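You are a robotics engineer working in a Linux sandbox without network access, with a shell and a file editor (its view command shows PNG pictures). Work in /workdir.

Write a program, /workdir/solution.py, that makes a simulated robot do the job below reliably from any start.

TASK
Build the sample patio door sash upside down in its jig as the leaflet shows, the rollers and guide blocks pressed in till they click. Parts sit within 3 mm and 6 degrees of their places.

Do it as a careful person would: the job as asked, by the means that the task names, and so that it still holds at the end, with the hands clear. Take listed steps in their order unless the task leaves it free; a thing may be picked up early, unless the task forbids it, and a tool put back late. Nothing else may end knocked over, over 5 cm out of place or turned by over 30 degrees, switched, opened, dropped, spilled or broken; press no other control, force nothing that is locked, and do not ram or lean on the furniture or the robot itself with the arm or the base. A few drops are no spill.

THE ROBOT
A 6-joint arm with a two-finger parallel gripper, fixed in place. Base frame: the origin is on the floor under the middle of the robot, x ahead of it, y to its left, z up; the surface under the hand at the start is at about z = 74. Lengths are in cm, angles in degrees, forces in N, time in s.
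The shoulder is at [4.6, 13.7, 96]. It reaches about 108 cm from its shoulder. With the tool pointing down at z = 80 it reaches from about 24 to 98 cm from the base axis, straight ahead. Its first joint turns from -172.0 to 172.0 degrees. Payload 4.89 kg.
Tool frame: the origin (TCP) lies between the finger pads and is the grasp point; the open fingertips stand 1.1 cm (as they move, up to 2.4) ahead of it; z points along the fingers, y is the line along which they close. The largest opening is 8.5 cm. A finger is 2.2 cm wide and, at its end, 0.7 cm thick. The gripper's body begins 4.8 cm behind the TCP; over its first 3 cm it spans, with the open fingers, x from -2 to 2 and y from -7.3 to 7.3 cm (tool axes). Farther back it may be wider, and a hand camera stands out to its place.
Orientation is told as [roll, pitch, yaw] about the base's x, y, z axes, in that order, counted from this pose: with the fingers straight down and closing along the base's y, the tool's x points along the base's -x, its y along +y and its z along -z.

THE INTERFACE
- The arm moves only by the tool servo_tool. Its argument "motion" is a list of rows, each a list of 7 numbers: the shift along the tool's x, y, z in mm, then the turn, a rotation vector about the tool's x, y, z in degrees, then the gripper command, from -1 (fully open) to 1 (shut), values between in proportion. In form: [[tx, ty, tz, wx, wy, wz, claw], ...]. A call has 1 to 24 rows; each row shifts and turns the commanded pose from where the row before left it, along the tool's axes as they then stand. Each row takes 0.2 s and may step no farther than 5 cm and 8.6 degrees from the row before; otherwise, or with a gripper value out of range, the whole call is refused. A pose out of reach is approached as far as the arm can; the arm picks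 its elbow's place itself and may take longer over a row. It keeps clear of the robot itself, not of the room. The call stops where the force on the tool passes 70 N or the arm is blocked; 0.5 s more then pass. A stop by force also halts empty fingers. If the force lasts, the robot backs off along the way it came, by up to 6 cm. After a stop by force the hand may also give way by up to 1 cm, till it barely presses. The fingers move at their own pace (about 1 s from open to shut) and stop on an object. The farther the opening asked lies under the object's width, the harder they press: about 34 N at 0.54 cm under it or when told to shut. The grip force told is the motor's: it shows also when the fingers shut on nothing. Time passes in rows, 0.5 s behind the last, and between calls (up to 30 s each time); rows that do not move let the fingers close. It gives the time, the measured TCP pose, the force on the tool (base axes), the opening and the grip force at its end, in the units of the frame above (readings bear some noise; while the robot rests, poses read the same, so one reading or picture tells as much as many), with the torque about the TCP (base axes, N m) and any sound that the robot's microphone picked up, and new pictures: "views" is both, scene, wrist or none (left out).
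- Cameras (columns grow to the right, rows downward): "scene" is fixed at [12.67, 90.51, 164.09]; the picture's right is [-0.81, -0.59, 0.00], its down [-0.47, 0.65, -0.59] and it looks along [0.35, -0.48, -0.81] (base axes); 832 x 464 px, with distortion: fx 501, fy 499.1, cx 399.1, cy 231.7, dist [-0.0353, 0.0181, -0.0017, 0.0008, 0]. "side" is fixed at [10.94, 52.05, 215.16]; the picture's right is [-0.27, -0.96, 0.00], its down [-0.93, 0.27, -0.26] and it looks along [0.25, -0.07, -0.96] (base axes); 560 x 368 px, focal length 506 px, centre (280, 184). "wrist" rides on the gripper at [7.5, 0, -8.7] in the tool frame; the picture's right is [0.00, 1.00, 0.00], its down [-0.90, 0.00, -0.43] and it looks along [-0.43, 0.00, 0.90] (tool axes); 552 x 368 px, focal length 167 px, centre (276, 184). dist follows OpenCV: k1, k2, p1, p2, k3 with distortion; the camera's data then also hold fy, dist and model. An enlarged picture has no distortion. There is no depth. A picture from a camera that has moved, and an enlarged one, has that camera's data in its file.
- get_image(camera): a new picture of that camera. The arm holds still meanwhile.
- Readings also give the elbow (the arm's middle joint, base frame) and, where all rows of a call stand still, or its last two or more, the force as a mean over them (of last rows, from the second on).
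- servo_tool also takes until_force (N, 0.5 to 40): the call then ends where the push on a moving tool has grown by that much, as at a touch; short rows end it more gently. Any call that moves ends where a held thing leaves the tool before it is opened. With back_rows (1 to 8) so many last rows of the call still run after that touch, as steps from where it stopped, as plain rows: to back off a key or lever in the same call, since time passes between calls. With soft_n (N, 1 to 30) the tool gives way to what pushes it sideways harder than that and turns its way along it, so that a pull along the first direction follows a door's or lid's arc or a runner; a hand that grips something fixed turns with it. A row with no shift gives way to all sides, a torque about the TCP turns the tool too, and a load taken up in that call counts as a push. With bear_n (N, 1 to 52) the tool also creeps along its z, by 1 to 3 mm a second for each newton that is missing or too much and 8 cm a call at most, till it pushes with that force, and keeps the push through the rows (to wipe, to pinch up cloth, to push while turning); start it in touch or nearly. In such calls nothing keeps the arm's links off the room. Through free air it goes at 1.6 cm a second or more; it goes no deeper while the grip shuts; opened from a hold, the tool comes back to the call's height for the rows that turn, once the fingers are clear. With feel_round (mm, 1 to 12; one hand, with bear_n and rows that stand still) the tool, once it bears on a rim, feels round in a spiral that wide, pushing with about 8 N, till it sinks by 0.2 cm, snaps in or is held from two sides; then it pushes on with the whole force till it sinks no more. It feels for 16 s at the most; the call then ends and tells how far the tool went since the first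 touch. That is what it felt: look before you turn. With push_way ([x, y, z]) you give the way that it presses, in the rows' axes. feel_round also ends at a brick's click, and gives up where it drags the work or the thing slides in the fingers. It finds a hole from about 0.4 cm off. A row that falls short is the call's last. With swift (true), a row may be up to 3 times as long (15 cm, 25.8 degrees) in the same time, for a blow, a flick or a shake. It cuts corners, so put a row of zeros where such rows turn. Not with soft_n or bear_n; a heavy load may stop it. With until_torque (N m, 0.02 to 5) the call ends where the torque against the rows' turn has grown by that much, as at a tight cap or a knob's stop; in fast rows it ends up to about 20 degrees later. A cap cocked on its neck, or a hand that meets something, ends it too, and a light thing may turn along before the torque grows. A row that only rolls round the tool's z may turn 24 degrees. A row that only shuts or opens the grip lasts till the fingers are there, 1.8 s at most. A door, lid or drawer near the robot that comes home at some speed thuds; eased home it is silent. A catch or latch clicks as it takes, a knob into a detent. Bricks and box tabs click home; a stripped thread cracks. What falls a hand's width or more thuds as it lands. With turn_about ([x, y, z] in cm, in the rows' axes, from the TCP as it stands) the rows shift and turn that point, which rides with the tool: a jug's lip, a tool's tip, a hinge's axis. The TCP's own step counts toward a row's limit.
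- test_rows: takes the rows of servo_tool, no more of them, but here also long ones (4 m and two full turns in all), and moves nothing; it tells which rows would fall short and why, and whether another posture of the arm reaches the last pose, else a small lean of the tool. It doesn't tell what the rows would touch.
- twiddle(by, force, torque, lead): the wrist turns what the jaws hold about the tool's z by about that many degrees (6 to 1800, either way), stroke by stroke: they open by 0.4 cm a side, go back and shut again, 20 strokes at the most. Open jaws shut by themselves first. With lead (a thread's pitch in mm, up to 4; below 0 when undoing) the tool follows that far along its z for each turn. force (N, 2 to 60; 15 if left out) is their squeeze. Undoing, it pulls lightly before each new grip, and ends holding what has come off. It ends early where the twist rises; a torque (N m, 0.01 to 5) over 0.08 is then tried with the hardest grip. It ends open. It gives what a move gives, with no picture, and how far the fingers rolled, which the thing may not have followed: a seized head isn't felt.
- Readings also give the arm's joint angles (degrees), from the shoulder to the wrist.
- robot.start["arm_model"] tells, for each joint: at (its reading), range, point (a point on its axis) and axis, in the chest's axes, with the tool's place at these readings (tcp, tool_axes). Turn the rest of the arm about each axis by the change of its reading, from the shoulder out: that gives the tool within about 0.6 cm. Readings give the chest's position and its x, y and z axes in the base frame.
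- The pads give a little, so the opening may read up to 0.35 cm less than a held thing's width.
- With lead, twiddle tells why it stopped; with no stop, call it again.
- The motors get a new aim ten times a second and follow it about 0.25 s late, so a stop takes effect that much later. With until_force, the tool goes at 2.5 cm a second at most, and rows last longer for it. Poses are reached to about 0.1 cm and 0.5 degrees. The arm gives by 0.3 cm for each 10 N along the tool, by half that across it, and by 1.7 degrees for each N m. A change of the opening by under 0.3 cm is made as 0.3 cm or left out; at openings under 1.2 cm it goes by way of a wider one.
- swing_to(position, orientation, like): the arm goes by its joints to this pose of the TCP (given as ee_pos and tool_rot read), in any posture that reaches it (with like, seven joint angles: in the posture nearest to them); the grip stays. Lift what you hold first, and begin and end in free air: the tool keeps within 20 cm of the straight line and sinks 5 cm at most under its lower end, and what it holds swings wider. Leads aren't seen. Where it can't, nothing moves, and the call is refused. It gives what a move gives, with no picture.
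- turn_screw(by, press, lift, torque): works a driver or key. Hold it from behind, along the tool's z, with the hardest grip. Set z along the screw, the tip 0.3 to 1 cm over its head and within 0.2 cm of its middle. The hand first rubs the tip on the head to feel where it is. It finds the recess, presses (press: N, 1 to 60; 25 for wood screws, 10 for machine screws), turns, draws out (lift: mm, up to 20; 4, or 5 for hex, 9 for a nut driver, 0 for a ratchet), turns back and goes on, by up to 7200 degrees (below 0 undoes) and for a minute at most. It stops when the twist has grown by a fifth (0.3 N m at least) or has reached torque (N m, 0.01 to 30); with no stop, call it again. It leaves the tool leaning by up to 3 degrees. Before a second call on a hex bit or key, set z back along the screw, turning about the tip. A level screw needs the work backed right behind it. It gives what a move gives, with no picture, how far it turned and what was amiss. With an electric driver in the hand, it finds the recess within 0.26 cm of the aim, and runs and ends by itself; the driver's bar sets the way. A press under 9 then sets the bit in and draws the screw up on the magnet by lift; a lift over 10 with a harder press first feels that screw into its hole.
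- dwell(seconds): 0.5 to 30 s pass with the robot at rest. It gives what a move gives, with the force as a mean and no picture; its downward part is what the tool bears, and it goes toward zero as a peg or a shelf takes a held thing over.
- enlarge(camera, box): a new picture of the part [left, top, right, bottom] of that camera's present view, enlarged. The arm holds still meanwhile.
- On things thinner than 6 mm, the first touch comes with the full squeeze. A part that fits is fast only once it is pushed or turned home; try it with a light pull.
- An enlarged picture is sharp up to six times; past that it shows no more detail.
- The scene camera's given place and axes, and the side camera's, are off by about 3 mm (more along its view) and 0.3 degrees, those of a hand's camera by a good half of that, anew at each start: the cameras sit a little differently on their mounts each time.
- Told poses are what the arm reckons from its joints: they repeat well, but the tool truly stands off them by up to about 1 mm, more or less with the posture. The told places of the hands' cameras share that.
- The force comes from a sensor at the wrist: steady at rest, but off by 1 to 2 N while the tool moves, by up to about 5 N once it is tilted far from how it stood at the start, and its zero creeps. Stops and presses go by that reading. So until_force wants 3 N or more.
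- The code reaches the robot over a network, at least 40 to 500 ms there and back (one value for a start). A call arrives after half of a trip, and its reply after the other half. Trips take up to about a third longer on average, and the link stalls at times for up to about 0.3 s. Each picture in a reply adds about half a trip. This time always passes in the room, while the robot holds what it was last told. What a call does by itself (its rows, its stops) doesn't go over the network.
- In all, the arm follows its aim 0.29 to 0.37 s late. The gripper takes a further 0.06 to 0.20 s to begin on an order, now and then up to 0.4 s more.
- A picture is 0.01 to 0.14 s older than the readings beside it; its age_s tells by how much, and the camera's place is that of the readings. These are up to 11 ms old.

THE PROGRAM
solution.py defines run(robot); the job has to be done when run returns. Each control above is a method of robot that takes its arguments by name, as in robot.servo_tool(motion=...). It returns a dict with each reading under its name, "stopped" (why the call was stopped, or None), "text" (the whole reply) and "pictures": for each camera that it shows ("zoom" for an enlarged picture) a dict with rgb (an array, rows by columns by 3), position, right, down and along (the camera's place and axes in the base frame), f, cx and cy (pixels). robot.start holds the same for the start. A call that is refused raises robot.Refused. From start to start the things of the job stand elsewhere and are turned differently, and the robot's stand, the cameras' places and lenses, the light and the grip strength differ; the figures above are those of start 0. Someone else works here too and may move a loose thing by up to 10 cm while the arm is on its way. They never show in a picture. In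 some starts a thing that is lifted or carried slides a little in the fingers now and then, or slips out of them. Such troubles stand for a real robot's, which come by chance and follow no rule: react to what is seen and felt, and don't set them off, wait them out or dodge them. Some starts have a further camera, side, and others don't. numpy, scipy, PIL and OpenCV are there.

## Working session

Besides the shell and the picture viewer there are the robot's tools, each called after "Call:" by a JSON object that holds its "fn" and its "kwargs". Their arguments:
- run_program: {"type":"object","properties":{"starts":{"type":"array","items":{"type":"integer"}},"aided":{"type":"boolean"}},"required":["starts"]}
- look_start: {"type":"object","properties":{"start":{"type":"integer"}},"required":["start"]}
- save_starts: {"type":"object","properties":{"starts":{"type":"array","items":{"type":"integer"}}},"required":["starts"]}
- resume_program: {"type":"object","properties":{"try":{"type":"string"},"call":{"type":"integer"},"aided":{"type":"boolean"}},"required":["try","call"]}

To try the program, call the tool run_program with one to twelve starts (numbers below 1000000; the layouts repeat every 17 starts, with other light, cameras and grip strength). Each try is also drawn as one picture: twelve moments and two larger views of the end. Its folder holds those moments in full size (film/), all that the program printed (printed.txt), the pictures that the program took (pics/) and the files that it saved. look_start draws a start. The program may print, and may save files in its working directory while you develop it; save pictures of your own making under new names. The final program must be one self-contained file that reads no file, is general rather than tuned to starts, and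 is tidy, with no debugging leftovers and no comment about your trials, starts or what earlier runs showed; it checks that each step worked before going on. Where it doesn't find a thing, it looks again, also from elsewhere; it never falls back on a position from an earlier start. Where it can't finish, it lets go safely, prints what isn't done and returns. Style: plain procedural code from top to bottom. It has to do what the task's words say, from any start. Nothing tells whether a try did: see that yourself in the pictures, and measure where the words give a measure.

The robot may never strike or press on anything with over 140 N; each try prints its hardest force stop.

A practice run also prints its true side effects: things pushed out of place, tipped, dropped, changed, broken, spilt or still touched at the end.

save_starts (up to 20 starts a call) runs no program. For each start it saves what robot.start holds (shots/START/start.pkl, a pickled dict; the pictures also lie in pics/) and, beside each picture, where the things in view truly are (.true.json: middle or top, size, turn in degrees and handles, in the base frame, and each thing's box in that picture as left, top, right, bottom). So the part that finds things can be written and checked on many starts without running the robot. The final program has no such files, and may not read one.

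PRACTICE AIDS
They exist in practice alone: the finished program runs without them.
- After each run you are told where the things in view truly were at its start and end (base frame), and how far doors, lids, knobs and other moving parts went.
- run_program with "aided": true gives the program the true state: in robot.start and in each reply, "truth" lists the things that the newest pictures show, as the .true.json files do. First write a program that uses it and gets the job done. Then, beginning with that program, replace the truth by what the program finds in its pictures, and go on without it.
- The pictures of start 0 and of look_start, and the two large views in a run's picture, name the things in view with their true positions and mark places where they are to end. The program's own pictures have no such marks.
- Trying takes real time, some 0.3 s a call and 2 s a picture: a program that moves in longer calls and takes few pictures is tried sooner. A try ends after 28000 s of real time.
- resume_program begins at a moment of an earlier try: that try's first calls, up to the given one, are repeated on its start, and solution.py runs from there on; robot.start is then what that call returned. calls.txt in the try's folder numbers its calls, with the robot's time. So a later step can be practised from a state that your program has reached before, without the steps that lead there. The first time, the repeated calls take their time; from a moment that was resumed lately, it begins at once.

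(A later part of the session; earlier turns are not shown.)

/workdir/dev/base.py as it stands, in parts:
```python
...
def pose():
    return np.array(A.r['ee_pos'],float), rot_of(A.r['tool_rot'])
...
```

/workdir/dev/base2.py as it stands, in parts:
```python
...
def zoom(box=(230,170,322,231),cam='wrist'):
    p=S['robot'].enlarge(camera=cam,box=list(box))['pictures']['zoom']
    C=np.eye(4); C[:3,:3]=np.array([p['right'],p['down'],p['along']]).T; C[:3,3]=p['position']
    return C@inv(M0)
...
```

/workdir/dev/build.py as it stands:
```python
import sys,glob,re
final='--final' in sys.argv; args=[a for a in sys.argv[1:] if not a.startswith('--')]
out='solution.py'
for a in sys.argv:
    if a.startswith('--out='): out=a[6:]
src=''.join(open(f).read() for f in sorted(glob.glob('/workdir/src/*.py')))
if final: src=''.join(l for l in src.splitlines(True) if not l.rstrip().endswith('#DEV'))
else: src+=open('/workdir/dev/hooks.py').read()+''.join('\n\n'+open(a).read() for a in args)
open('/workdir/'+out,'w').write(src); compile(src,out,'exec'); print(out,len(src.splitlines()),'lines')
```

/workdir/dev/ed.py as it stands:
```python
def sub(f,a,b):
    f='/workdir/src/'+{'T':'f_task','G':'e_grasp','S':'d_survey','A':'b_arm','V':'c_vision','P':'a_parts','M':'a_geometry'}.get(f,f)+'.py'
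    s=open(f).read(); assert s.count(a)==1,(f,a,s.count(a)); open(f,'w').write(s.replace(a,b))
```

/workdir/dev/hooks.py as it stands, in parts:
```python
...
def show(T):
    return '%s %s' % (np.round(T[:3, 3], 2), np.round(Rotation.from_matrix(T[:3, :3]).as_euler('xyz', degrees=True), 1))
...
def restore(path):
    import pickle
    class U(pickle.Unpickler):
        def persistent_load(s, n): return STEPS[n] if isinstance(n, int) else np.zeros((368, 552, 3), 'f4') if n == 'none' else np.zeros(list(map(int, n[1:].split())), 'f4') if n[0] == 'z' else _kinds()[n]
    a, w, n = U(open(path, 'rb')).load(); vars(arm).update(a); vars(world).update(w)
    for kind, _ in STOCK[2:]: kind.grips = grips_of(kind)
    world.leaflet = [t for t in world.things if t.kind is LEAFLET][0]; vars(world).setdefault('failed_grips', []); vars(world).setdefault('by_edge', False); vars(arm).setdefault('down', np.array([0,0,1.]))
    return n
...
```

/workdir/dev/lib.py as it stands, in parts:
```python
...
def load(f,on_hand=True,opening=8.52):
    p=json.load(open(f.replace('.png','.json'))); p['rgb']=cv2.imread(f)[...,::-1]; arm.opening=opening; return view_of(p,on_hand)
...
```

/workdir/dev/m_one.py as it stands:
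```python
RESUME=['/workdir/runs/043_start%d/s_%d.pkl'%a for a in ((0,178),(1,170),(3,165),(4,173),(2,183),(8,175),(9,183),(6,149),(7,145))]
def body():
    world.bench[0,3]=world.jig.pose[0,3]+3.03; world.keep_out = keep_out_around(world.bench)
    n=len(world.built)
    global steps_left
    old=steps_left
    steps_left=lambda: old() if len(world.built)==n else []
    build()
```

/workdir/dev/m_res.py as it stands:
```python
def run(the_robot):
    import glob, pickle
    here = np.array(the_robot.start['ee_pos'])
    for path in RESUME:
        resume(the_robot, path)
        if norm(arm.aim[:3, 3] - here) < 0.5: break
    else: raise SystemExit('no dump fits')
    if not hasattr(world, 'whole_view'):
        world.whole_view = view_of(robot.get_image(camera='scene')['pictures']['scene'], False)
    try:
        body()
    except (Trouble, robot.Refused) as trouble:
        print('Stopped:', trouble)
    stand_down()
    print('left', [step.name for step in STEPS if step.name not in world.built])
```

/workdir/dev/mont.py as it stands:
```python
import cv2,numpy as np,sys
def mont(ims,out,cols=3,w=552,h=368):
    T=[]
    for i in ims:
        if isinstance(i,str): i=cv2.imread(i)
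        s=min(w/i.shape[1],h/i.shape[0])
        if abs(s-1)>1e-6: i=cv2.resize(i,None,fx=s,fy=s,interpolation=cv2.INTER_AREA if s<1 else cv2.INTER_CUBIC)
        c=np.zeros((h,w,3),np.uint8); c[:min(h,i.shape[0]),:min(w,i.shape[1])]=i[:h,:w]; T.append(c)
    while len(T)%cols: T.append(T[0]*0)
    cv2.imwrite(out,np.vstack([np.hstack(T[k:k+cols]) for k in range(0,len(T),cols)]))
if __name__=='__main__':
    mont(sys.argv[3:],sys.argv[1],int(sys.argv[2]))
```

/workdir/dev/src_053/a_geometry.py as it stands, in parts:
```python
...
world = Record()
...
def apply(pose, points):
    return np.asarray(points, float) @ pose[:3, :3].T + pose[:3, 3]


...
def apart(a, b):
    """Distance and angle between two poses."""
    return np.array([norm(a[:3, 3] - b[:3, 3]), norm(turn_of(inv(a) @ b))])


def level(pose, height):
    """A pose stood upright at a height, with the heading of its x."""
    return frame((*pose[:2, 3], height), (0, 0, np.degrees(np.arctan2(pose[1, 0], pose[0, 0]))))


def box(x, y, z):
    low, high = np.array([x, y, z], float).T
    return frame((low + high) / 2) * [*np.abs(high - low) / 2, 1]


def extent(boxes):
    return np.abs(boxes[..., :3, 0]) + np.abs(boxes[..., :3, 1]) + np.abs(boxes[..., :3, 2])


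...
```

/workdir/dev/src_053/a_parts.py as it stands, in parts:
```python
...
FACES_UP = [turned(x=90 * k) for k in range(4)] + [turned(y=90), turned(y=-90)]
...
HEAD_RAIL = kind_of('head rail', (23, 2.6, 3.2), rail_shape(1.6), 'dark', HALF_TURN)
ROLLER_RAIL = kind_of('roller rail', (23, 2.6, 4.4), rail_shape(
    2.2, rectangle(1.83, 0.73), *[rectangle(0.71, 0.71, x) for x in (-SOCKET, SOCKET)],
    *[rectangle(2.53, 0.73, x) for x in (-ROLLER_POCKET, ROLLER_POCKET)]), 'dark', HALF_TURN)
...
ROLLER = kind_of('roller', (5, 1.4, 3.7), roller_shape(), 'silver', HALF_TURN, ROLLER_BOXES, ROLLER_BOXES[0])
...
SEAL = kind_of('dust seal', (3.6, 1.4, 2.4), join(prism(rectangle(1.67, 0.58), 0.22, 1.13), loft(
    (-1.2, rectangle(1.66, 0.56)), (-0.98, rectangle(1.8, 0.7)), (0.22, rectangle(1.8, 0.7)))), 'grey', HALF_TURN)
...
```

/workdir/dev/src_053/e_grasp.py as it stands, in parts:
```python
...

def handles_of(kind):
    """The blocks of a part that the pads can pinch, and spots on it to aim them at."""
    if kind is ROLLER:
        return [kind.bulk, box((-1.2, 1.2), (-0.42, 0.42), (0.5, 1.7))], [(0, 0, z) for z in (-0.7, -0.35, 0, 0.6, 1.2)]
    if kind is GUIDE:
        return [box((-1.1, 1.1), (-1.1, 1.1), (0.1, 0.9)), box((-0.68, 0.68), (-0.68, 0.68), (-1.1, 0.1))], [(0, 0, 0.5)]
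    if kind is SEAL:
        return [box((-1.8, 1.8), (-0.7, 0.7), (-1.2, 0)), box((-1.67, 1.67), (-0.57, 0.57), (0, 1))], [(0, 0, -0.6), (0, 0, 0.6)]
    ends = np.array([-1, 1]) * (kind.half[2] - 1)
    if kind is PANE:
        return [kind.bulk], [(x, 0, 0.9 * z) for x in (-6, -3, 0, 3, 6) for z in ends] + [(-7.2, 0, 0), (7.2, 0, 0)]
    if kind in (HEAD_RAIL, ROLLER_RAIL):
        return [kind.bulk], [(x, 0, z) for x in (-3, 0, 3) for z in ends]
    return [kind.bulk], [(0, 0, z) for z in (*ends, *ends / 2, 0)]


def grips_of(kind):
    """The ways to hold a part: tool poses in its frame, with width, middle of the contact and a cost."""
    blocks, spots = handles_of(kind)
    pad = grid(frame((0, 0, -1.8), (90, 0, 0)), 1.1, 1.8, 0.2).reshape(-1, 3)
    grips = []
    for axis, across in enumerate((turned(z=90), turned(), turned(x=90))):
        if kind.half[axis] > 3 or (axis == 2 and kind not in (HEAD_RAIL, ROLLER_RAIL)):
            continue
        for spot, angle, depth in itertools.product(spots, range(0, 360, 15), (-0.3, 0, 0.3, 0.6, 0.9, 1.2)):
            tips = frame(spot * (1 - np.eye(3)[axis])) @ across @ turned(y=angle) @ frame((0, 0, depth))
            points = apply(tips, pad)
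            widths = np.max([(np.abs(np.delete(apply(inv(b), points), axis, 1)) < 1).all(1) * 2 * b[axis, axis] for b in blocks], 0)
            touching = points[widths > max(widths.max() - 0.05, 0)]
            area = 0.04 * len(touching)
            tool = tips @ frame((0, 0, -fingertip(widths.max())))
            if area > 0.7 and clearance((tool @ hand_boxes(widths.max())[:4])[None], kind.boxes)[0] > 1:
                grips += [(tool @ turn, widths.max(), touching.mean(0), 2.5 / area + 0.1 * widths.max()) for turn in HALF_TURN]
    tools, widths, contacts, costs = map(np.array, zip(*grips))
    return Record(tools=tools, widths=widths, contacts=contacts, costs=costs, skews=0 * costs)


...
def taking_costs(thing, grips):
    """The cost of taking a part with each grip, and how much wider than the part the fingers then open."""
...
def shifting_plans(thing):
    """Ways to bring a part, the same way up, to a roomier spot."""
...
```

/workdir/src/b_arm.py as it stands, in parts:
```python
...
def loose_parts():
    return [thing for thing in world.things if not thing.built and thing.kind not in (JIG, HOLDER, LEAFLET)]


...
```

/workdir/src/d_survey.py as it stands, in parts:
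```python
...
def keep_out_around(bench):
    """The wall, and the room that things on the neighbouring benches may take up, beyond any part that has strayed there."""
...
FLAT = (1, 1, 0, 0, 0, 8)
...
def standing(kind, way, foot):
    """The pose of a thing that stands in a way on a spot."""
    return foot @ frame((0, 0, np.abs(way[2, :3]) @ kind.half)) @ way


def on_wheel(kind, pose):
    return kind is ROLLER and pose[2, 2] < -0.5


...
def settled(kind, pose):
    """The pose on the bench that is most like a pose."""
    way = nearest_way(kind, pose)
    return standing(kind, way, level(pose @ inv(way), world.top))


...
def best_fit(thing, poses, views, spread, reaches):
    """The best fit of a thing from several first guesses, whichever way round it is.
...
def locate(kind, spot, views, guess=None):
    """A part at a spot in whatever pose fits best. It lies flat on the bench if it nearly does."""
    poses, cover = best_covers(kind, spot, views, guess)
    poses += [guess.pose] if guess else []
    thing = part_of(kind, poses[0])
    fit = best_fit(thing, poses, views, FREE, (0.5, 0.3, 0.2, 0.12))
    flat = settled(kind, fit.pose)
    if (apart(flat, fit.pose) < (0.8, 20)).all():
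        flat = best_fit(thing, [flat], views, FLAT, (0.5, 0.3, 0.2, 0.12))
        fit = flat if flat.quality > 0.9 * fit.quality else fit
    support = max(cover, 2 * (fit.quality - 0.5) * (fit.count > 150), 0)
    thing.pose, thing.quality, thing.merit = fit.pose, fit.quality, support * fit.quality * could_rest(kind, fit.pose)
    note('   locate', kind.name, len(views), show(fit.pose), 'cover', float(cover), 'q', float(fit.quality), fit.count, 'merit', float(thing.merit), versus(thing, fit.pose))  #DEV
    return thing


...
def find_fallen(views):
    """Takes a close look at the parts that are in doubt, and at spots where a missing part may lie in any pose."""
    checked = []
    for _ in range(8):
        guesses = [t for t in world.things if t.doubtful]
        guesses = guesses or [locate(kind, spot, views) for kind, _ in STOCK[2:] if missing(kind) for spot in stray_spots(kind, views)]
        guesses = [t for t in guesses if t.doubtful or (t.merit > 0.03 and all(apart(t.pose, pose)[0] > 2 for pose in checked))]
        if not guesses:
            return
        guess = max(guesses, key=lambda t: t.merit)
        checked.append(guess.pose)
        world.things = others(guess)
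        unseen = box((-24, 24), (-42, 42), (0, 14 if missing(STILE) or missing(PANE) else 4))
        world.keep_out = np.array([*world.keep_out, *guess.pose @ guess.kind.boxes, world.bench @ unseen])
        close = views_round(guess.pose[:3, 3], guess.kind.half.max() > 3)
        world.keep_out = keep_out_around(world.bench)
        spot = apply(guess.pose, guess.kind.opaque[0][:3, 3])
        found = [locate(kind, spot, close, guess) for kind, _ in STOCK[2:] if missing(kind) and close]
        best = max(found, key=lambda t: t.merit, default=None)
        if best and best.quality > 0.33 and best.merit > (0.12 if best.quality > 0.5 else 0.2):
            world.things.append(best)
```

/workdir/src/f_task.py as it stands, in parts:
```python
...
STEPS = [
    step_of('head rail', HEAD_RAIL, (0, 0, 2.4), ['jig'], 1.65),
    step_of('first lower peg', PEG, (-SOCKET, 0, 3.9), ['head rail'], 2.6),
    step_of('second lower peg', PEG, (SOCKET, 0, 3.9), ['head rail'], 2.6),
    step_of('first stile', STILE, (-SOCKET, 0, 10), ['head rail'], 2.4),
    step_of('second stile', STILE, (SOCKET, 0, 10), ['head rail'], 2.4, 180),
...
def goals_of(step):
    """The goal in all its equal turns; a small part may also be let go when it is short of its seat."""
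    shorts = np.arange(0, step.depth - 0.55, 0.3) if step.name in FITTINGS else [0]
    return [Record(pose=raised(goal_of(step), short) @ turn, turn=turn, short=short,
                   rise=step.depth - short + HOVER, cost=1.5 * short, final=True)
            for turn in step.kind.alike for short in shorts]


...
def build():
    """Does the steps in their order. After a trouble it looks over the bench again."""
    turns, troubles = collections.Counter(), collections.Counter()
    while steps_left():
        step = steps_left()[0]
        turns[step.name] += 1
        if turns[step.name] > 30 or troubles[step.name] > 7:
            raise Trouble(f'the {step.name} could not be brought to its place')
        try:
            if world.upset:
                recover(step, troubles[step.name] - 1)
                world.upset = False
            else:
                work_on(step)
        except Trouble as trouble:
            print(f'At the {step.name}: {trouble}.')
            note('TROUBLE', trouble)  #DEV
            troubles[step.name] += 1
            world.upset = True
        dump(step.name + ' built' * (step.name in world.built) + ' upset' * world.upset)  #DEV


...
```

```bash
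cd /workdir; python3 - <<'E'
exec(open('/workdir/dev/ed.py').read())
sub('S','best.quality > 0.33','best.quality > 0.39')
E
sed -i "1s#.*#RESUME=['/workdir/runs/054_start%d/s_%03d.pkl'%a for a in ((125,317),(125,389),(128,339))]#" dev/m_one.py; python3 dev/build.py dev/m_res.py dev/m_one.py
```

```text
solution.py 2055 lines
```

Call:
{"fn": "resume_program", "kwargs": {"try": "054_start125", "call": 389, "aided": true}}

```text
start 125: the program ran to its end; ended at 1276 s after 289 calls; force stops 0; side effects: none; picture: runs/055_start125/film.png
truly, at the start (base frame, cm): head rail middle [47.5, 74.9, 75.6], turned -84.0 degrees; corner peg middle [47.1, 60.1, 76.5], turned -117.0 degrees; corner peg middle [40.4, 77.6, 76.5], turned -114.0 degrees; corner peg middle [64.4, 59.2, 76.5], turned -169.0 degrees; corner peg middle [40.9, 42.3, 76.5], turned -74.0 degrees; sash stile middle [46.9, 9.2, 80.0], turned -61.0 degrees; sash stile middle [51.9, 31.1, 80.0], turned -68.0 degrees; acrylic pane middle [56.5, 67.0, 81.5], turned -70.0 degrees; roller rail middle [40.7, 58.0, 76.2], turned 83.0 degrees; dust seal middle [63.8, 9.3, 75.2], turned -57.0 degrees; sash roller middle [56.3, 19.7, 74.7], turned 113.0 degrees; guide block middle [65.9, 26.6, 75.1], turned -149.0 degrees; sash roller middle [69.3, 19.8, 74.7], turned -93.0 degrees; guide block middle [72.4, 34.5, 75.1], turned -122.0 degrees
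truly, at the end (base frame, cm): head rail middle [58.5, 42.5, 76.4], turned -90.0 degrees; corner peg middle [58.4, 32.6, 77.9], turned -90.0 degrees; corner peg middle [58.5, 52.3, 89.9], turned -91.0 degrees; corner peg middle [58.4, 32.5, 89.9], turned 90.0 degrees; corner peg middle [58.5, 52.4, 77.9], turned -91.0 degrees; sash stile middle [58.5, 52.3, 84.0], turned -90.0 degrees; sash stile middle [58.4, 32.6, 84.0], turned 90.0 degrees; acrylic pane middle [58.5, 42.4, 83.9], turned -91.0 degrees; roller rail middle [58.4, 42.4, 92.2], turned 89.0 degrees; dust seal middle [63.8, 9.3, 75.2], turned -57.0 degrees; sash roller middle [58.4, 36.9, 93.9], turned 90.0 degrees; guide block middle [65.9, 26.6, 75.1], turned -149.0 degrees; sash roller middle [58.5, 47.9, 93.9], turned -91.0 degrees; guide block middle [72.4, 34.5, 75.1], turned -122.0 degrees; leaflet middle [76.0, 62.3, 88.7], turned -93.0 degrees; pane holder middle [56.8, 67.1, 75.5], turned -70.0 degrees
At the second roller: no roller was found.
At the second roller: no roller was found.
At the second roller: no roller was found.
At the second roller: the fingers did not get hold of the roller.
At the second roller: the fingers did not get hold of the roller.
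At the second roller: the roller slipped out of the fingers.
left ['first guide block', 'second guide block', 'dust seal']
```

Call:
{"fn": "resume_program", "kwargs": {"try": "054_start128", "call": 339, "aided": true}}

```text
start 128: the program ran to its end; ended at 837 s after 137 calls; force stops 0; side effects: none; picture: runs/056_start128/film.png
truly, at the start (base frame, cm): head rail middle [48.4, 43.7, 75.6], turned 90.0 degrees; corner peg middle [58.9, 60.5, 76.5], turned -52.0 degrees; corner peg middle [55.2, 70.6, 76.5], turned 152.0 degrees; corner peg middle [49.4, 74.1, 76.5], turned 155.0 degrees; corner peg middle [54.2, 63.8, 76.5], turned 54.0 degrees; sash stile middle [69.4, 22.1, 80.0], turned -55.0 degrees; sash stile middle [66.3, 10.9, 80.0], turned -177.0 degrees; acrylic pane middle [66.0, 64.1, 81.5], turned -97.0 degrees; roller rail middle [53.6, 40.1, 76.2], turned -88.0 degrees; dust seal middle [76.6, 8.0, 75.2], turned -166.0 degrees; sash roller middle [56.0, 18.3, 74.7], turned -135.0 degrees; guide block middle [74.1, 14.4, 75.1], turned 105.0 degrees; sash roller middle [78.1, 26.3, 74.7], turned -130.0 degrees; guide block middle [53.7, 11.2, 75.1], turned 37.0 degrees
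truly, at the end (base frame, cm): head rail middle [63.5, 37.6, 76.4], turned 90.0 degrees; corner peg middle [63.6, 27.7, 89.9], turned -90.0 degrees; corner peg middle [63.6, 47.5, 89.9], turned 90.0 degrees; corner peg middle [63.6, 27.6, 77.9], turned 90.0 degrees; corner peg middle [63.6, 47.4, 77.9], turned 0.0 degrees; sash stile middle [63.6, 47.4, 84.0], turned -90.0 degrees; sash stile middle [63.6, 27.6, 84.0], turned 91.0 degrees; acrylic pane middle [63.5, 37.6, 83.9], turned -90.0 degrees; roller rail middle [63.6, 37.6, 92.2], turned -90.0 degrees; dust seal middle [75.9, -7.0, 74.7], turned -79.0 degrees; sash roller middle [63.6, 32.1, 93.9], turned 89.0 degrees; guide block middle [63.6, 27.7, 94.3], turned 90.0 degrees; sash roller middle [63.6, 43.1, 93.9], turned 90.0 degrees; guide block middle [63.7, 47.5, 94.3], turned 90.0 degrees
At the dust seal: there is no way to take the dust seal.
At the dust seal: there is no way to take the dust seal.
At the dust seal: there is no way to take the dust seal.
At the dust seal: there is no way to take the dust seal.
At the dust seal: there is no way to take the dust seal.
At the dust seal: there is no way to take the dust seal.
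At the dust seal: there is no way to take the dust seal.
At the dust seal: there is no way to take the dust seal.
Stopped: the dust seal could not be brought to its place
left ['dust seal']
```

```bash
cd /workdir; grep -nE 'STEP|TROUBLE|survey|locate|cand roller \[5[0-5]|look|heard' runs/055_start125/o.txt | sed -e 's/  */ /g' -e 's/\[[0-9]*\] //' | cut -c1-190 | head -50; grep -E 'DUMP|cand|survey' runs/056_start128/o.txt | head -8; python3 - <<'E'
import cv2,glob,os,json,numpy as np
fs=sorted(glob.glob('/workdir/runs/056_start128/pics/*zoom.png'),key=lambda f:int(os.path.basename(f).split('_')[0]))[:8]
fs=sorted(fs,key=lambda f:json.load(open(f[:-3]+'json'))['position'][1])[:2]
ims=[cv2.imread(f) for f in fs]; print(ims[0].shape); cv2.imwrite('/tmp/a.png',np.hstack(ims))
E
```

```text
16:locate roller 8 [53.52 39.64 76.06] [-26. 1.7 92.1] cover 0.10 q 0.59 200 merit 0.10 ERR [ 0.32 -0.06 0.26] yaw 92.1/92.0 tilt 26.1/0
17:locate roller 8 [77.59 42.35 75.55] [-105.6 -28.9 -177.6] cover 0.10 q 0.30 63 merit 0.03 ERR [24.39 2.65 -0.25] yaw -177.6/92.0 tilt 76.4/0
18:locate roller 8 [85.52 3.38 76.17] [ 33.9 -15.8 104.4] cover 0.04 q 0.18 67 merit 0.01 ERR [ 27.12 -33.52 -17.73] yaw 104.4/90.0 tilt 37.0/0
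25:locate roller 6 [53.62 39.65 75.75] [-24. 1. 91.4] cover 0.30 q 0.39 407 merit 0.12 ERR [ 0.42 -0.05 -0.05] yaw 91.4/92.0 tilt 24.0/0
26:locate roller 8 [53.52 39.64 76.06] [-26. 1.7 92.1] cover 0.10 q 0.59 200 merit 0.10 ERR [ 0.32 -0.06 0.26] yaw 92.1/92.0 tilt 26.1/0
27:locate roller 8 [77.59 42.35 75.55] [-105.6 -28.9 -177.6] cover 0.10 q 0.30 63 merit 0.03 ERR [24.39 2.65 -0.25] yaw -177.6/92.0 tilt 76.4/0
28:locate roller 8 [85.52 3.38 76.17] [ 33.9 -15.8 104.4] cover 0.04 q 0.18 67 merit 0.01 ERR [ 27.12 -33.52 -17.73] yaw 104.4/90.0 tilt 37.0/0
29:survey: missing ['roller'] []
34:TROUBLE no roller was found
48:cand roller [50.57 85.71 75.87] [ 0. 0. 11.1] 0.34 0.05 1
50:locate roller 8 [53.47 39.87 76.28] [-24.2 5.2 89.9] cover 0.12 q 0.53 197 merit 0.07 ERR [0.27 0.17 0.48] yaw 89.9/92.0 tilt 24.7/0
51:locate roller 8 [77.48 42.51 75.61] [-28.1 1.3 -3.1] cover 0.17 q 0.32 111 merit 0.05 ERR [24.28 2.81 -0.19] yaw -3.1/92.0 tilt 28.2/0
52:locate roller 8 [83.98 3.46 75.69] [ 46.1 14.3 -76.5] cover 0.04 q 0.38 77 merit 0.02 ERR [ 25.58 -33.44 -18.21] yaw -76.5/90.0 tilt 47.8/0
59:locate roller 6 [53.89 39.59 74.9 ] [-158.2 -1.9 -89.3] cover 0.36 q 0.39 536 merit 0.14 ERR [ 0.69 -0.11 -0.9 ] yaw -89.3/92.0 tilt 21.9/0
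60:locate roller 8 [53.47 39.87 76.28] [-24.2 5.2 89.9] cover 0.12 q 0.53 197 merit 0.07 ERR [0.27 0.17 0.48] yaw 89.9/92.0 tilt 24.7/0
61:locate roller 8 [77.48 42.51 75.61] [-28.1 1.3 -3.1] cover 0.17 q 0.32 111 merit 0.05 ERR [24.28 2.81 -0.19] yaw -3.1/92.0 tilt 28.2/0
62:locate roller 8 [83.98 3.46 75.69] [ 46.1 14.3 -76.5] cover 0.04 q 0.38 77 merit 0.02 ERR [ 25.58 -33.44 -18.21] yaw -76.5/90.0 tilt 47.8/0
68:locate roller 5 [77.38 42.1 75.91] [-12.7 -8.2 -7.1] cover -0.23 q 0.30 426 merit 0.00 ERR [24.18 2.4 0.11] yaw -7.1/92.0 tilt 15.1/0
69:locate roller 8 [53.47 39.87 76.28] [-24.2 5.2 89.9] cover 0.12 q 0.53 197 merit 0.07 ERR [0.27 0.17 0.48] yaw 89.9/92.0 tilt 24.7/0
70:locate roller 8 [77.48 42.51 75.61] [-28.1 1.3 -3.1] cover 0.17 q 0.32 111 merit 0.05 ERR [24.28 2.81 -0.19] yaw -3.1/92.0 tilt 28.2/0
71:locate roller 8 [83.98 3.46 75.69] [ 46.1 14.3 -76.5] cover 0.04 q 0.38 77 merit 0.02 ERR [ 25.58 -33.44 -18.21] yaw -76.5/90.0 tilt 47.8/0
72:survey: missing ['roller'] []
77:TROUBLE no roller was found
90:cand roller [50.63 85.46 75.87] [ 0. 0. 11.1] 0.34 0.05 1
91:locate roller 8 [53.21 40.13 76.78] [ 18.2 -25.2 -96.7] cover 0.10 q 0.62 155 merit 0.15 ERR [0.01 0.43 0.98] yaw -96.7/92.0 tilt 30.7/0
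92:locate roller 8 [53.21 40.13 76.78] [ 18.2 -25.1 -96.7] cover 0.10 q 0.62 155 merit 0.15 ERR [0.01 0.43 0.98] yaw -96.7/92.0 tilt 30.7/0
93:locate roller 8 [76.99 42.32 75.83] [ 20. -1.1 178.3] cover 0.06 q 0.28 134 merit 0.02 ERR [23.79 2.62 0.03] yaw 178.3/92.0 tilt 20.0/0
100:locate roller 6 [53.44 39.66 78.03] [ -2.3 -1.3 -88.5] cover 0.35 q 0.37 459 merit 0.00 ERR [ 0.24 -0.04 2.23] yaw -88.5/92.0 tilt 2.6/0
101:locate roller 8 [53.21 40.13 76.78] [ 18.2 -25.2 -96.7] cover 0.10 q 0.62 155 merit 0.15 ERR [0.01 0.43 0.98] yaw -96.7/92.0 tilt 30.7/0
102:locate roller 8 [53.21 40.13 76.78] [ 18.2 -25.1 -96.7] cover 0.10 q 0.62 155 merit 0.15 ERR [0.01 0.43 0.98] yaw -96.7/92.0 tilt 30.7/0
103:locate roller 8 [76.99 42.32 75.83] [ 20. -1.1 178.3] cover 0.06 q 0.28 134 merit 0.02 ERR [23.79 2.62 0.03] yaw 178.3/92.0 tilt 20.0/0
104:survey: missing ['roller'] []
109:TROUBLE no roller was found
126:locate roller 8 [53.36 39.64 75.87] [ 0. 0. 92.2] cover 0.11 q 0.67 227 merit 0.23 ERR [ 0.16 -0.06 0.07] yaw 92.2/92.0 tilt 0.0/0
127:locate roller 8 [78.24 41.93 75.95] [ 3. -8.7 -178.7] cover 0.10 q 0.40 57 merit 0.04 ERR [25.04 2.23 0.15] yaw -178.7/92.0 tilt 9.2/0
128:locate roller 8 [84.47 3.32 75.7 ] [-59.7 -12.9 99.3] cover 0.04 q 0.29 65 merit 0.01 ERR [ 26.07 -33.58 -18.2 ] yaw 99.3/90.0 tilt 60.6/0
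135:locate roller 6 [53.37 39.64 75.87] [ 0. 0. 92.2] cover 0.29 q 0.67 455 merit 0.23 ERR [ 0.17 -0.06 0.07] yaw 92.2/92.0 tilt 0.0/0
136:survey: missing [] []
138:STEP second roller roller 8.03 pick [52.31 39.6 78.9 ] [-180. 30. -177.8] place [57.57 47.88 97.55] [180. 30. 179.4] 2.40 0.00 True
145:look roller [53.44 39.62 75.87] [ 0. 0. 92.] [ 44. -13. 2.] 0.61 141 shift [0.07 0.13] ERR [ 0.24 -0.08 0.07] yaw 92.0/92.0 tilt 0.0/0
151:TROUBLE the fingers did not get hold of the roller
164:survey: missing [] []
166:STEP second roller roller 12.12 pick [52.26 39.49 78.9 ] [-180. 30. -177.3] place [57.57 47.88 97.55] [180. 30. 179.4] 2.40 0.00 True
171:look roller [53.33 39.53 75.87] [ 0. 0. 90.4] [45. -8. -0.] 0.61 142 shift [0.02 2.31] ERR [ 0.23 -0.07 0.07] yaw 90.4/90.0 tilt 0.0/0
177:TROUBLE the fingers did not get hold of the roller
190:cand roller [53.23 39.51 75.87] [ 0. 0. 90.7] 0.42 0.12 1
192:cand roller [50.73 85.59 75.87] [ 0. 0. 11.6] 0.33 0.05 0
200:locate roller 6 [53.92 39.57 75.45] [58.6 0.2 90. ] cover 1.10 q 0.75 488 merit 0.83 ERR [ 0.22 -0.03 -0.05] yaw 90.0/90.0 tilt 58.6/56
201:survey: missing [] []
203:STEP second roller roller 14.82 pick [53.49 39.57 77.3 ] [-179.8 31.4 -179.9] place [56.82 47.89 95.72] [ 0.6 90. 0. ] 5.00 0.00 True
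[8]    cand dust seal [75.85 -7.11 74.64] [ 90.    0.  102.3] 0.68 0.22 1
[8]    cand dust seal [51.46 86.82 75.74] [-3.5 90.   0. ] 0.47 0.07 0
[8]    cand dust seal [71.13 -8.61 75.74] [-92.9  90.    0. ] 0.40 0.07 0
[8]    cand dust seal [65.88 87.89 75.14] [0.  0.  8.9] 0.35 0.06 0
[8]    cand dust seal [63.01 80.32 75.14] [  0.    0.  164.2] 0.32 0.05 0
[8]    cand dust seal [65.98 81.27 74.64] [ 90.    0.  135.2] 0.32 0.05 0
[8]    cand dust seal [68.2  81.15 74.64] [90.   0.  34.1] 0.32 0.04 0
[8]    cand dust seal [63.22 81.13 74.64] [-90.    0.  145.8] 0.31 0.04 0
(368, 552, 3)
```

View /tmp/a.png

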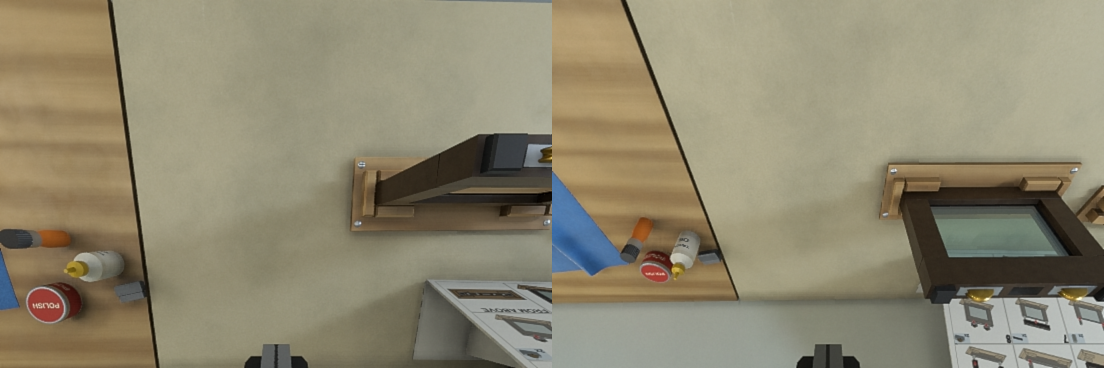

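```bash
cd /workdir; grep -h 'STEP.* roller roller' runs/0[345]*/o.txt | awk '{print $(NF-2), $NF}' | sort | uniq -c; ls runs/056_start128/*.pkl | head -3; cat > dev/t18.py <<'E'
exec(open('/workdir/dev/lib.py').read())
restore(sorted(glob.glob('/workdir/runs/056_start128/s_*.pkl'))[0])
world.keep_out=keep_out_around(world.bench)
t=loose_parts()[0]; print(t.kind.name, show(t.pose), apply(inv(world.bench),t.pose[:3,3]))
for b in world.keep_out: print(b[:3,3]-extent(b), b[:3,3]+extent(b))
g=t.kind.grips
c,p=taking_costs(t,g); print(np.isfinite(c).sum(), np.sort(c)[:5])
for k in np.argsort(c)[:5]: print(show(t.pose@g.tools[k]), g.widths[k])
goals=goals_of(STEPS[-1])
for f in (direct_plans,regrip_plans): print(f.__name__, len(f(t,goals)))
print(len(shifting_plans(t)))
E
python3 dev/t18.py
```

```text
     29 0.84 True
      3 1.40 False
      3 2.40 True
     37 5.00 False
    102 5.00 True
      2 6.00 False
runs/056_start128/s_356.pkl
runs/056_start128/s_373.pkl
runs/056_start128/s_390.pkl
dust seal [75.85 -7.11 74.64] [ 90.    0.  102.3] [  9.4  -44.78   0.7 ]
[  89.79 -162.38    3.94] [130.71 237.66 223.94]
[ 42.39 -64.34  73.94] [ 90.45 -10.09  84.94]
[ 70.39 -64.34  73.94] [ 90.45 -10.32 106.94]
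[42.54 82.16 73.94] [ 90.6  139.71  84.94]
[70.55 85.66 73.94] [ 90.6  139.68 106.94]
0 [inf inf inf inf inf]
[73.01 -7.73 74.64] [-167.7  -90.     0. ] 3.6
[73.01 -7.73 74.64] [-12.3  90.    0. ] 3.6
[73.31 -7.66 74.64] [-167.7  -90.     0. ] 3.6
[73.31 -7.66 74.64] [-12.3  90.    0. ] 3.6
[73.6  -7.6  74.64] [-167.7  -90.     0. ] 3.6
direct_plans 0
regrip_plans 0
0
```

```bash
cd /workdir; cat >> dev/t18.py <<'E'
k0=world.keep_out.copy()
for extra in (0.5,1,2,3,5,30):
    world.keep_out=k0.copy(); world.keep_out[1:3,1,3]-=extra
    c,p=taking_costs(t,g); k=c.argmin(); print(extra,np.isfinite(c).sum(), c.min(), show(t.pose@g.tools[k]), g.widths[k])
tools=t.pose@g.tools; lean=np.degrees(np.arccos(-tools[:,2,2].clip(-1,1)))
ok=np.isfinite(c); print(sorted(set((int(round(l)),int(round(tools[k,1,2]*10)),round(g.widths[k],1),int(np.sign(tools[k,2,0]))) for k,l in enumerate(lean) if ok[k])))
E
python3 dev/t18.py | tail -7
```

```text
0.5 0 inf [73.01 -7.73 74.64] [-167.7  -90.     0. ] 3.6
1 0 inf [73.01 -7.73 74.64] [-167.7  -90.     0. ] 3.6
2 0 inf [73.01 -7.73 74.64] [-167.7  -90.     0. ] 3.6
3 0 inf [73.01 -7.73 74.64] [-167.7  -90.     0. ] 3.6
5 6 3.594283620776606 [75.27 -7.24 76.65] [180.    0.   12.3] 3.6
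30 13 3.117278556103005 [75.27 -7.24 76.65] [180.    0.   12.3] 3.6
[(0, 0, np.float64(3.6), -1), (0, 0, np.float64(3.6), 1), (15, -1, np.float64(3.6), 1), (15, 1, np.float64(3.6), -1), (15, 1, np.float64(3.6), 1), (30, 1, np.float64(3.6), -1), (30, 1, np.float64(3.6), 1), (45, 2, np.float64(3.6), -1), (45, 2, np.float64(3.6), 1)]
```

```bash
cd /workdir; python3 - <<'E'
exec(open('/workdir/dev/ed.py').read())
sub('G','''def handles_of(kind):
    """The blocks of a part that the pads can pinch, and spots on it to aim them at."""
    if kind is ROLLER:
        return [kind.bulk, box((-1.2, 1.2), (-0.42, 0.42), (0.5, 1.7))], [(0, 0, z) for z in (-0.7, -0.35, 0, 0.6, 1.2)]
''','''def handles_of(kind, axis):
    """The blocks of a part that the pads can pinch along one of its axes, and spots on it to aim them at."""
    if kind.half[axis] > 3 or (axis == 2 and kind not in (HEAD_RAIL, ROLLER_RAIL, SEAL)):
        return [], []
    if kind is ROLLER:
        wheel = [box((-1.2, 1.2), (-0.42, 0.42), (0.5, 1.7))] if axis == 1 else []
        return [kind.bulk] + wheel, [(0, 0, z) for z in (-0.7, -0.35, 0, 0.6, 1.2)]
''')
sub('G','''    if kind is SEAL:
        return [box''','''    if kind is SEAL and axis == 2:
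        return [box((-1.7, 1.7), (-0.6, 0.6), (-1.2, 1.13))], [(0, 0, 0)]
    if kind is SEAL:
        return [box''')
sub('G','''    blocks, spots = handles_of(kind)
''','')
sub('G','''        if kind.half[axis] > 3 or (axis == 2 and kind not in (HEAD_RAIL, ROLLER_RAIL)):
            continue
''','''        blocks, spots = handles_of(kind, axis)
''')
sub('S','''    flat = settled(kind, fit.pose)
    if (apart(flat, fit.pose) < (0.8, 20)).all():
        flat = best_fit(thing, [flat], views, FLAT, (0.5, 0.3, 0.2, 0.12))
        fit = flat if flat.quality > 0.9 * fit.quality else fit
''','''    flats = [standing(kind, way, level(fit.pose @ inv(way), world.top)) for way in FACES_UP if not on_wheel(kind, way)]
    flat = best_fit(thing, flats, views, FLAT, (0.5, 0.3, 0.2, 0.12))
    fit = flat if flat.quality > 0.9 * fit.quality and flat.count > 0.5 * fit.count else fit
''')
sub('S','It lies flat on the bench if it nearly does.','It lies flat on the bench if that fits about as well.')
E
python3 dev/t18.py | tail -15
```

```text
[75.6  -5.93 76.73] [180.   30.  102.3] 2.33
[75.57 -5.78 76.99] [180.   30.  102.3] 2.33
[75.45 -5.24 76.56] [180.  -45.  -77.7] 2.33
[75.45 -5.24 76.56] [180.   45.  102.3] 2.33
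[75.63 -6.06 75.71] [180.   45.  102.3] 2.33
direct_plans 0
regrip_plans 70
84
0.5 4 4.742245589854282 [75.6  -5.93 76.73] [180.   30.  102.3] 2.33
1 5 4.742245589854282 [75.6  -5.93 76.73] [180.   30.  102.3] 2.33
2 8 4.608333982403624 [75.6  -5.93 76.73] [-180.   -30.   -77.7] 2.33
3 8 3.2963985876745148 [75.72 -6.5  76.97] [180.   15.  102.3] 2.33
5 18 3.12151520668255 [75.72 -6.5  76.97] [180.   15.  102.3] 2.33
30 35 2.0221872961429717 [75.85 -7.11 76.75] [-180.     0.   102.3] 2.33
[(0, 0, np.float64(2.3), 0), (0, 0, np.float64(2.3), 1), (0, 0, np.float64(3.6), -1), (0, 0, np.float64(3.6), 1), (15, -3, np.float64(2.3), -1), (15, -3, np.float64(2.3), 1), (15, -1, np.float64(3.6), 1), (15, 1, np.float64(3.6), -1), (15, 1, np.float64(3.6), 1), (15, 3, np.float64(2.3), -1), (15, 3, np.float64(2.3), 1), (30, -5, np.float64(2.3), -1), (30, -5, np.float64(2.3), 1), (30, 1, np.float64(3.6), -1), (30, 1, np.float64(3.6), 1), (30, 5, np.float64(2.3), -1), (30, 5, np.float64(2.3), 1), (45, -7, np.float64(2.3), -1), (45, -7, np.float64(2.3), 1), (45, 2, np.float64(3.6), -1), (45, 2, np.float64(3.6), 1)]
```

```bash
cd /workdir; python3 dev/build.py dev/m_res.py dev/m_one.py
```

```text
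solution.py 2057 lines
```

Call:
{"fn": "resume_program", "kwargs": {"try": "054_start125", "call": 389, "aided": true}}

```text
start 125: the program ran to its end; ended at 890 s after 59 calls; force stops 0; side effects: none; picture: runs/057_start125/film.png
truly, at the start (base frame, cm): head rail middle [47.5, 74.9, 75.6], turned -84.0 degrees; corner peg middle [47.1, 60.1, 76.5], turned -117.0 degrees; corner peg middle [40.4, 77.6, 76.5], turned -114.0 degrees; corner peg middle [64.4, 59.2, 76.5], turned -169.0 degrees; corner peg middle [40.9, 42.3, 76.5], turned -74.0 degrees; sash stile middle [46.9, 9.2, 80.0], turned -61.0 degrees; sash stile middle [51.9, 31.1, 80.0], turned -68.0 degrees; acrylic pane middle [56.5, 67.0, 81.5], turned -70.0 degrees; roller rail middle [40.7, 58.0, 76.2], turned 83.0 degrees; dust seal middle [63.8, 9.3, 75.2], turned -57.0 degrees; sash roller middle [56.3, 19.7, 74.7], turned 113.0 degrees; guide block middle [65.9, 26.6, 75.1], turned -149.0 degrees; sash roller middle [69.3, 19.8, 74.7], turned -93.0 degrees; guide block middle [72.4, 34.5, 75.1], turned -122.0 degrees
truly, at the end (base frame, cm): head rail middle [58.5, 42.5, 76.4], turned -90.0 degrees; sash stile middle [58.5, 52.3, 84.0], turned -90.0 degrees; sash stile middle [58.4, 32.6, 84.0], turned 90.0 degrees; acrylic pane middle [58.5, 42.4, 83.9], turned -90.0 degrees; roller rail middle [58.5, 42.4, 92.2], turned 89.0 degrees; dust seal middle [63.8, 9.3, 75.2], turned -57.0 degrees; sash roller middle [58.4, 36.9, 93.9], turned 90.0 degrees; guide block middle [65.9, 26.6, 75.1], turned -149.0 degrees; sash roller middle [58.5, 47.9, 93.9], turned 89.0 degrees; guide block middle [72.4, 34.5, 75.1], turned -122.0 degrees; leaflet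 middle [76.0, 62.3, 88.7], turned -93.0 degrees; pane holder middle [56.8, 67.1, 75.5], turned -70.0 degrees
left ['first guide block', 'second guide block', 'dust seal']
```

Call:
{"fn": "resume_program", "kwargs": {"try": "054_start128", "call": 339, "aided": true}}

```text
start 128: the program ran to its end; ended at 806 s after 69 calls; force stops 0; side effects: none; picture: runs/058_start128/film.png
truly, at the start (base frame, cm): head rail middle [48.4, 43.7, 75.6], turned 90.0 degrees; corner peg middle [58.9, 60.5, 76.5], turned -52.0 degrees; corner peg middle [55.2, 70.6, 76.5], turned 152.0 degrees; corner peg middle [49.4, 74.1, 76.5], turned 155.0 degrees; corner peg middle [54.2, 63.8, 76.5], turned 54.0 degrees; sash stile middle [69.4, 22.1, 80.0], turned -55.0 degrees; sash stile middle [66.3, 10.9, 80.0], turned -177.0 degrees; acrylic pane middle [66.0, 64.1, 81.5], turned -97.0 degrees; roller rail middle [53.6, 40.1, 76.2], turned -88.0 degrees; dust seal middle [76.6, 8.0, 75.2], turned -166.0 degrees; sash roller middle [56.0, 18.3, 74.7], turned -135.0 degrees; guide block middle [74.1, 14.4, 75.1], turned 105.0 degrees; sash roller middle [78.1, 26.3, 74.7], turned -130.0 degrees; guide block middle [53.7, 11.2, 75.1], turned 37.0 degrees
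truly, at the end (base frame, cm): head rail middle [63.5, 37.6, 76.4], turned 90.0 degrees; sash stile middle [63.6, 47.4, 84.0], turned -90.0 degrees; sash stile middle [63.6, 27.6, 84.0], turned 91.0 degrees; acrylic pane middle [63.5, 37.6, 83.9], turned -90.0 degrees; roller rail middle [63.6, 37.6, 92.2], turned -90.0 degrees; dust seal middle [63.6, 37.6, 94.4], turned 89.0 degrees; sash roller middle [63.6, 32.1, 93.9], turned 89.0 degrees; guide block middle [63.6, 27.7, 94.3], turned 90.0 degrees; sash roller middle [63.6, 43.1, 93.9], turned 90.0 degrees; guide block middle [63.7, 47.5, 94.3], turned 90.0 degrees; leaflet middle [81.7, 55.8, 88.7], turned -92.0 degrees; pane holder middle [66.3, 64.1, 75.5], turned -97.0 degrees
left []
```

```bash
cd /workdir; for d in runs/057_* runs/058_*; do grep -nE 'STEP|TROUBLE|survey|locate|look|heard' $d/o.txt | sed -e 's/  */ /g' -e 's/\[[0-9]*\] //' | cut -c1-190 | head -22; done
```

```text
18:locate roller 8 [53.36 39.64 75.87] [ 0. 0. 91.9] cover 0.10 q 0.67 229 merit 0.22 ERR [ 0.16 -0.06 0.07] yaw 91.9/92.0 tilt 0.0/0
19:locate roller 8 [79.02 41.41 76.52] [149. -90. 0.] cover 0.09 q 0.40 63 merit 0.04 ERR [25.82 1.71 0.72] yaw 149.0/92.0 tilt 90.0/0
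20:locate roller 8 [83.71 2.06 74.72] [ 90. 0. -91.3] cover 0.04 q 0.34 87 merit 0.01 ERR [ 25.31 -34.84 -19.18] yaw -91.3/90.0 tilt 90.0/0
27:locate roller 6 [53.38 39.65 75.87] [ 0. 0. 92.1] cover 0.30 q 0.66 455 merit 0.21 ERR [ 0.18 -0.05 0.07] yaw 92.1/92.0 tilt 0.0/0
28:survey: missing [] []
30:STEP second roller roller 8.76 pick [52.78 39.63 77.51] [-180. 30. -177.9] place [58.03 47.87 97.06] [180. 30. 179.4] 5.00 0.00 True
37:look roller [53.45 39.65 75.87] [ 0. 0. 92.3] [ 41. -6. -12.] 0.59 141 shift [0.07 0.14] ERR [ 0.25 -0.05 0.07] yaw 92.3/92.0 tilt 0.0/0
62:servo 14 {'until_force': 20} [0.09 0.41] t887.2 [58.69, 48.0, 98.11] [0.2, 0.1, -90.3] F[0.7, 0.5, 0.4] w0.0 stopped in row 9: the force on the tool changed by as much as was asked; the c
21:survey: missing [] []
23:STEP dust seal dust seal 21.39 pick [75.47 -5.22 76.56] [180. 45. 101.5] place [59.13 9.65 77.66] [ 180. -45. -150.] 2.33 0.00 False
29:look dust seal [75.85 -7.29 74.64] [ 90. 0. 100.6] [ 12. 3. -21. -3. -11. -11.] 0.41 110 shift [0.19 0.96] ERR [-0.05 -0.29 -0.06] yaw 100.6/-79.0 tilt 90.0/90
46:look dust seal [57.52 8.66 75.74] [-60.7 -90. 0. ] [ 48. 4. 7. -10. -12. 15.] 0.75 105 shift [0.06 0.66] ERR [ 0.02 -0.14 -0.06] yaw -60.7/-61.0 tilt 90.0/90
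48:STEP dust seal dust seal 8.98 pick [56.18 11.03 76.96] [180. -60. -60.7] place [63.62 36.24 97.36] [-180. 30. -90.2] 1.14 0.00 True
55:look dust seal [57.53 8.63 75.74] [-61. -90. 0.] [40. 20. 2. 12. 8. -8.] 0.78 84 shift [0.03 0.34] ERR [ 0.03 -0.17 -0.06] yaw -61.0/-61.0 tilt 90.0/90
```

```bash
cd /workdir; cp -r src dev/src_058; cat dev/m_drop.py dev/m_drop1.py dev/m_pane0.py; du -sh runs; df -h /workdir | tail -1
```

```text
_send, _travel = send, travel
_drop = Record(after=None, rng=None, counts={})
def travel(goal):
    if arm.load and not getattr(arm.load, 'safe', False):
        k = arm.load.kind.name
        key = (k, len(world.built))
        if _drop.rng.random() < CHANCE.get(k, 0) and _drop.counts.get(key, 0) < MOST:
            _drop.counts[key] = _drop.counts.get(key, 0) + 1
            c = route(arm.aim, goal, carried_boxes(), obstacles())
            n = sum(len(sweep(a, b, 3)) for a, b in zip(c, c[1:])) if c else 1
            _drop.after = 1 + int(_drop.rng.integers(max(1, min(n - 2, 24))))
    try: _travel(goal)
    finally: _drop.after = None
def send(poses, options):
    if _drop.after is None or not arm.load: return _send(poses, options)
    if len(poses) <= _drop.after - 1:
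        _drop.after -= len(poses); return _send(poses, options)
    n, _drop.after = _drop.after, None
    _send(poses[:n], options)
    note('DROP', arm.load.kind.name, show(arm.aim @ arm.hold))
    arm.claw = float(np.clip(1 - 2 * (arm.opening + 1) / FULL_OPENING, -1, 1)); _send(poses[n:n + 3] or [arm.aim], {})
    _send([arm.aim] * 3, {}); arm.claw = 1.0; _send([arm.aim] * 6, {})
    return _send([arm.aim], {})
def build_all():
    """like build, but goes on past independent steps that fail"""
    _drop.rng = np.random.default_rng(SEED + int(world.bench[0, 3] * 7 + world.bench[1, 3] * 100))
    while True:
        try: return build()
        except Trouble as t:
            step = next(s for s in STEPS if s.name not in world.built)
            note('FAILED', step.name, t); print('FAILED', step.name, t)
            if step.kind not in (ROLLER, GUIDE, SEAL): raise
            world.built[step.name] = None; world.upset = True
CHANCE={'roller':.6,'guide block':.7,'dust seal':.7,'corner peg':.4,'stile':.4}; MOST=2; SEED=1
_build = build
def build():
    global build
    mine, build = build, _build
    try: build_all()
    finally: build = mine
CHANCE={'pane':1}; MOST=1; SEED=1
def build():
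    _drop.rng = np.random.default_rng(SEED + int(world.bench[0, 3] * 7 + world.bench[1, 3] * 100))
    for step in STEPS[:6]:
        for _ in range(12):
            if step.name in world.built: break
            try:
                if world.upset:
                    recover(step, 0); world.upset = False
                    if step.kind is PANE and _drop.counts:
                        note('FOUND', [(show(t.pose), versus(t, t.pose)) for t in world.things if t.kind is PANE]); dump('found'); return
                else: work_on(step)
            except Trouble as t:
                note('TROUBLE', t); world.upset = True; dump('trouble')
3.8G	runs
/dev/vda        252G  5.7G   76G   7% /
```

```bash
cd /workdir; python3 - <<'E'
s=open('dev/m_drop.py').read()
s=s.replace("step = next(s for s in STEPS if s.name not in world.built)","step = steps_left()[0]").replace("world.built[step.name] = None; world.upset = True","_skip.add(step.name); world.upset = True")
s+='''
_skip = set()
def steps_left(): return [s for s in STEPS if s.name not in world.built and s.name not in _skip]
_print = print
def print(*a, **k):
    if k or not str(a[0]).startswith('At the'): _print(*a, **k)
'''
open('dev/m_drop.py','w').write(s)
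E
sed -i "1s/.*/CHANCE={'head rail':.4,'roller rail':.5,'pane':.3,'roller':.45,'guide block':.45,'dust seal':.55,'corner peg':.3,'stile':.35}; MOST=1; SEED=2/" dev/m_drop1.py; python3 dev/build.py dev/m_drop.py dev/m_drop1.py
```

```text
solution.py 2080 lines
```

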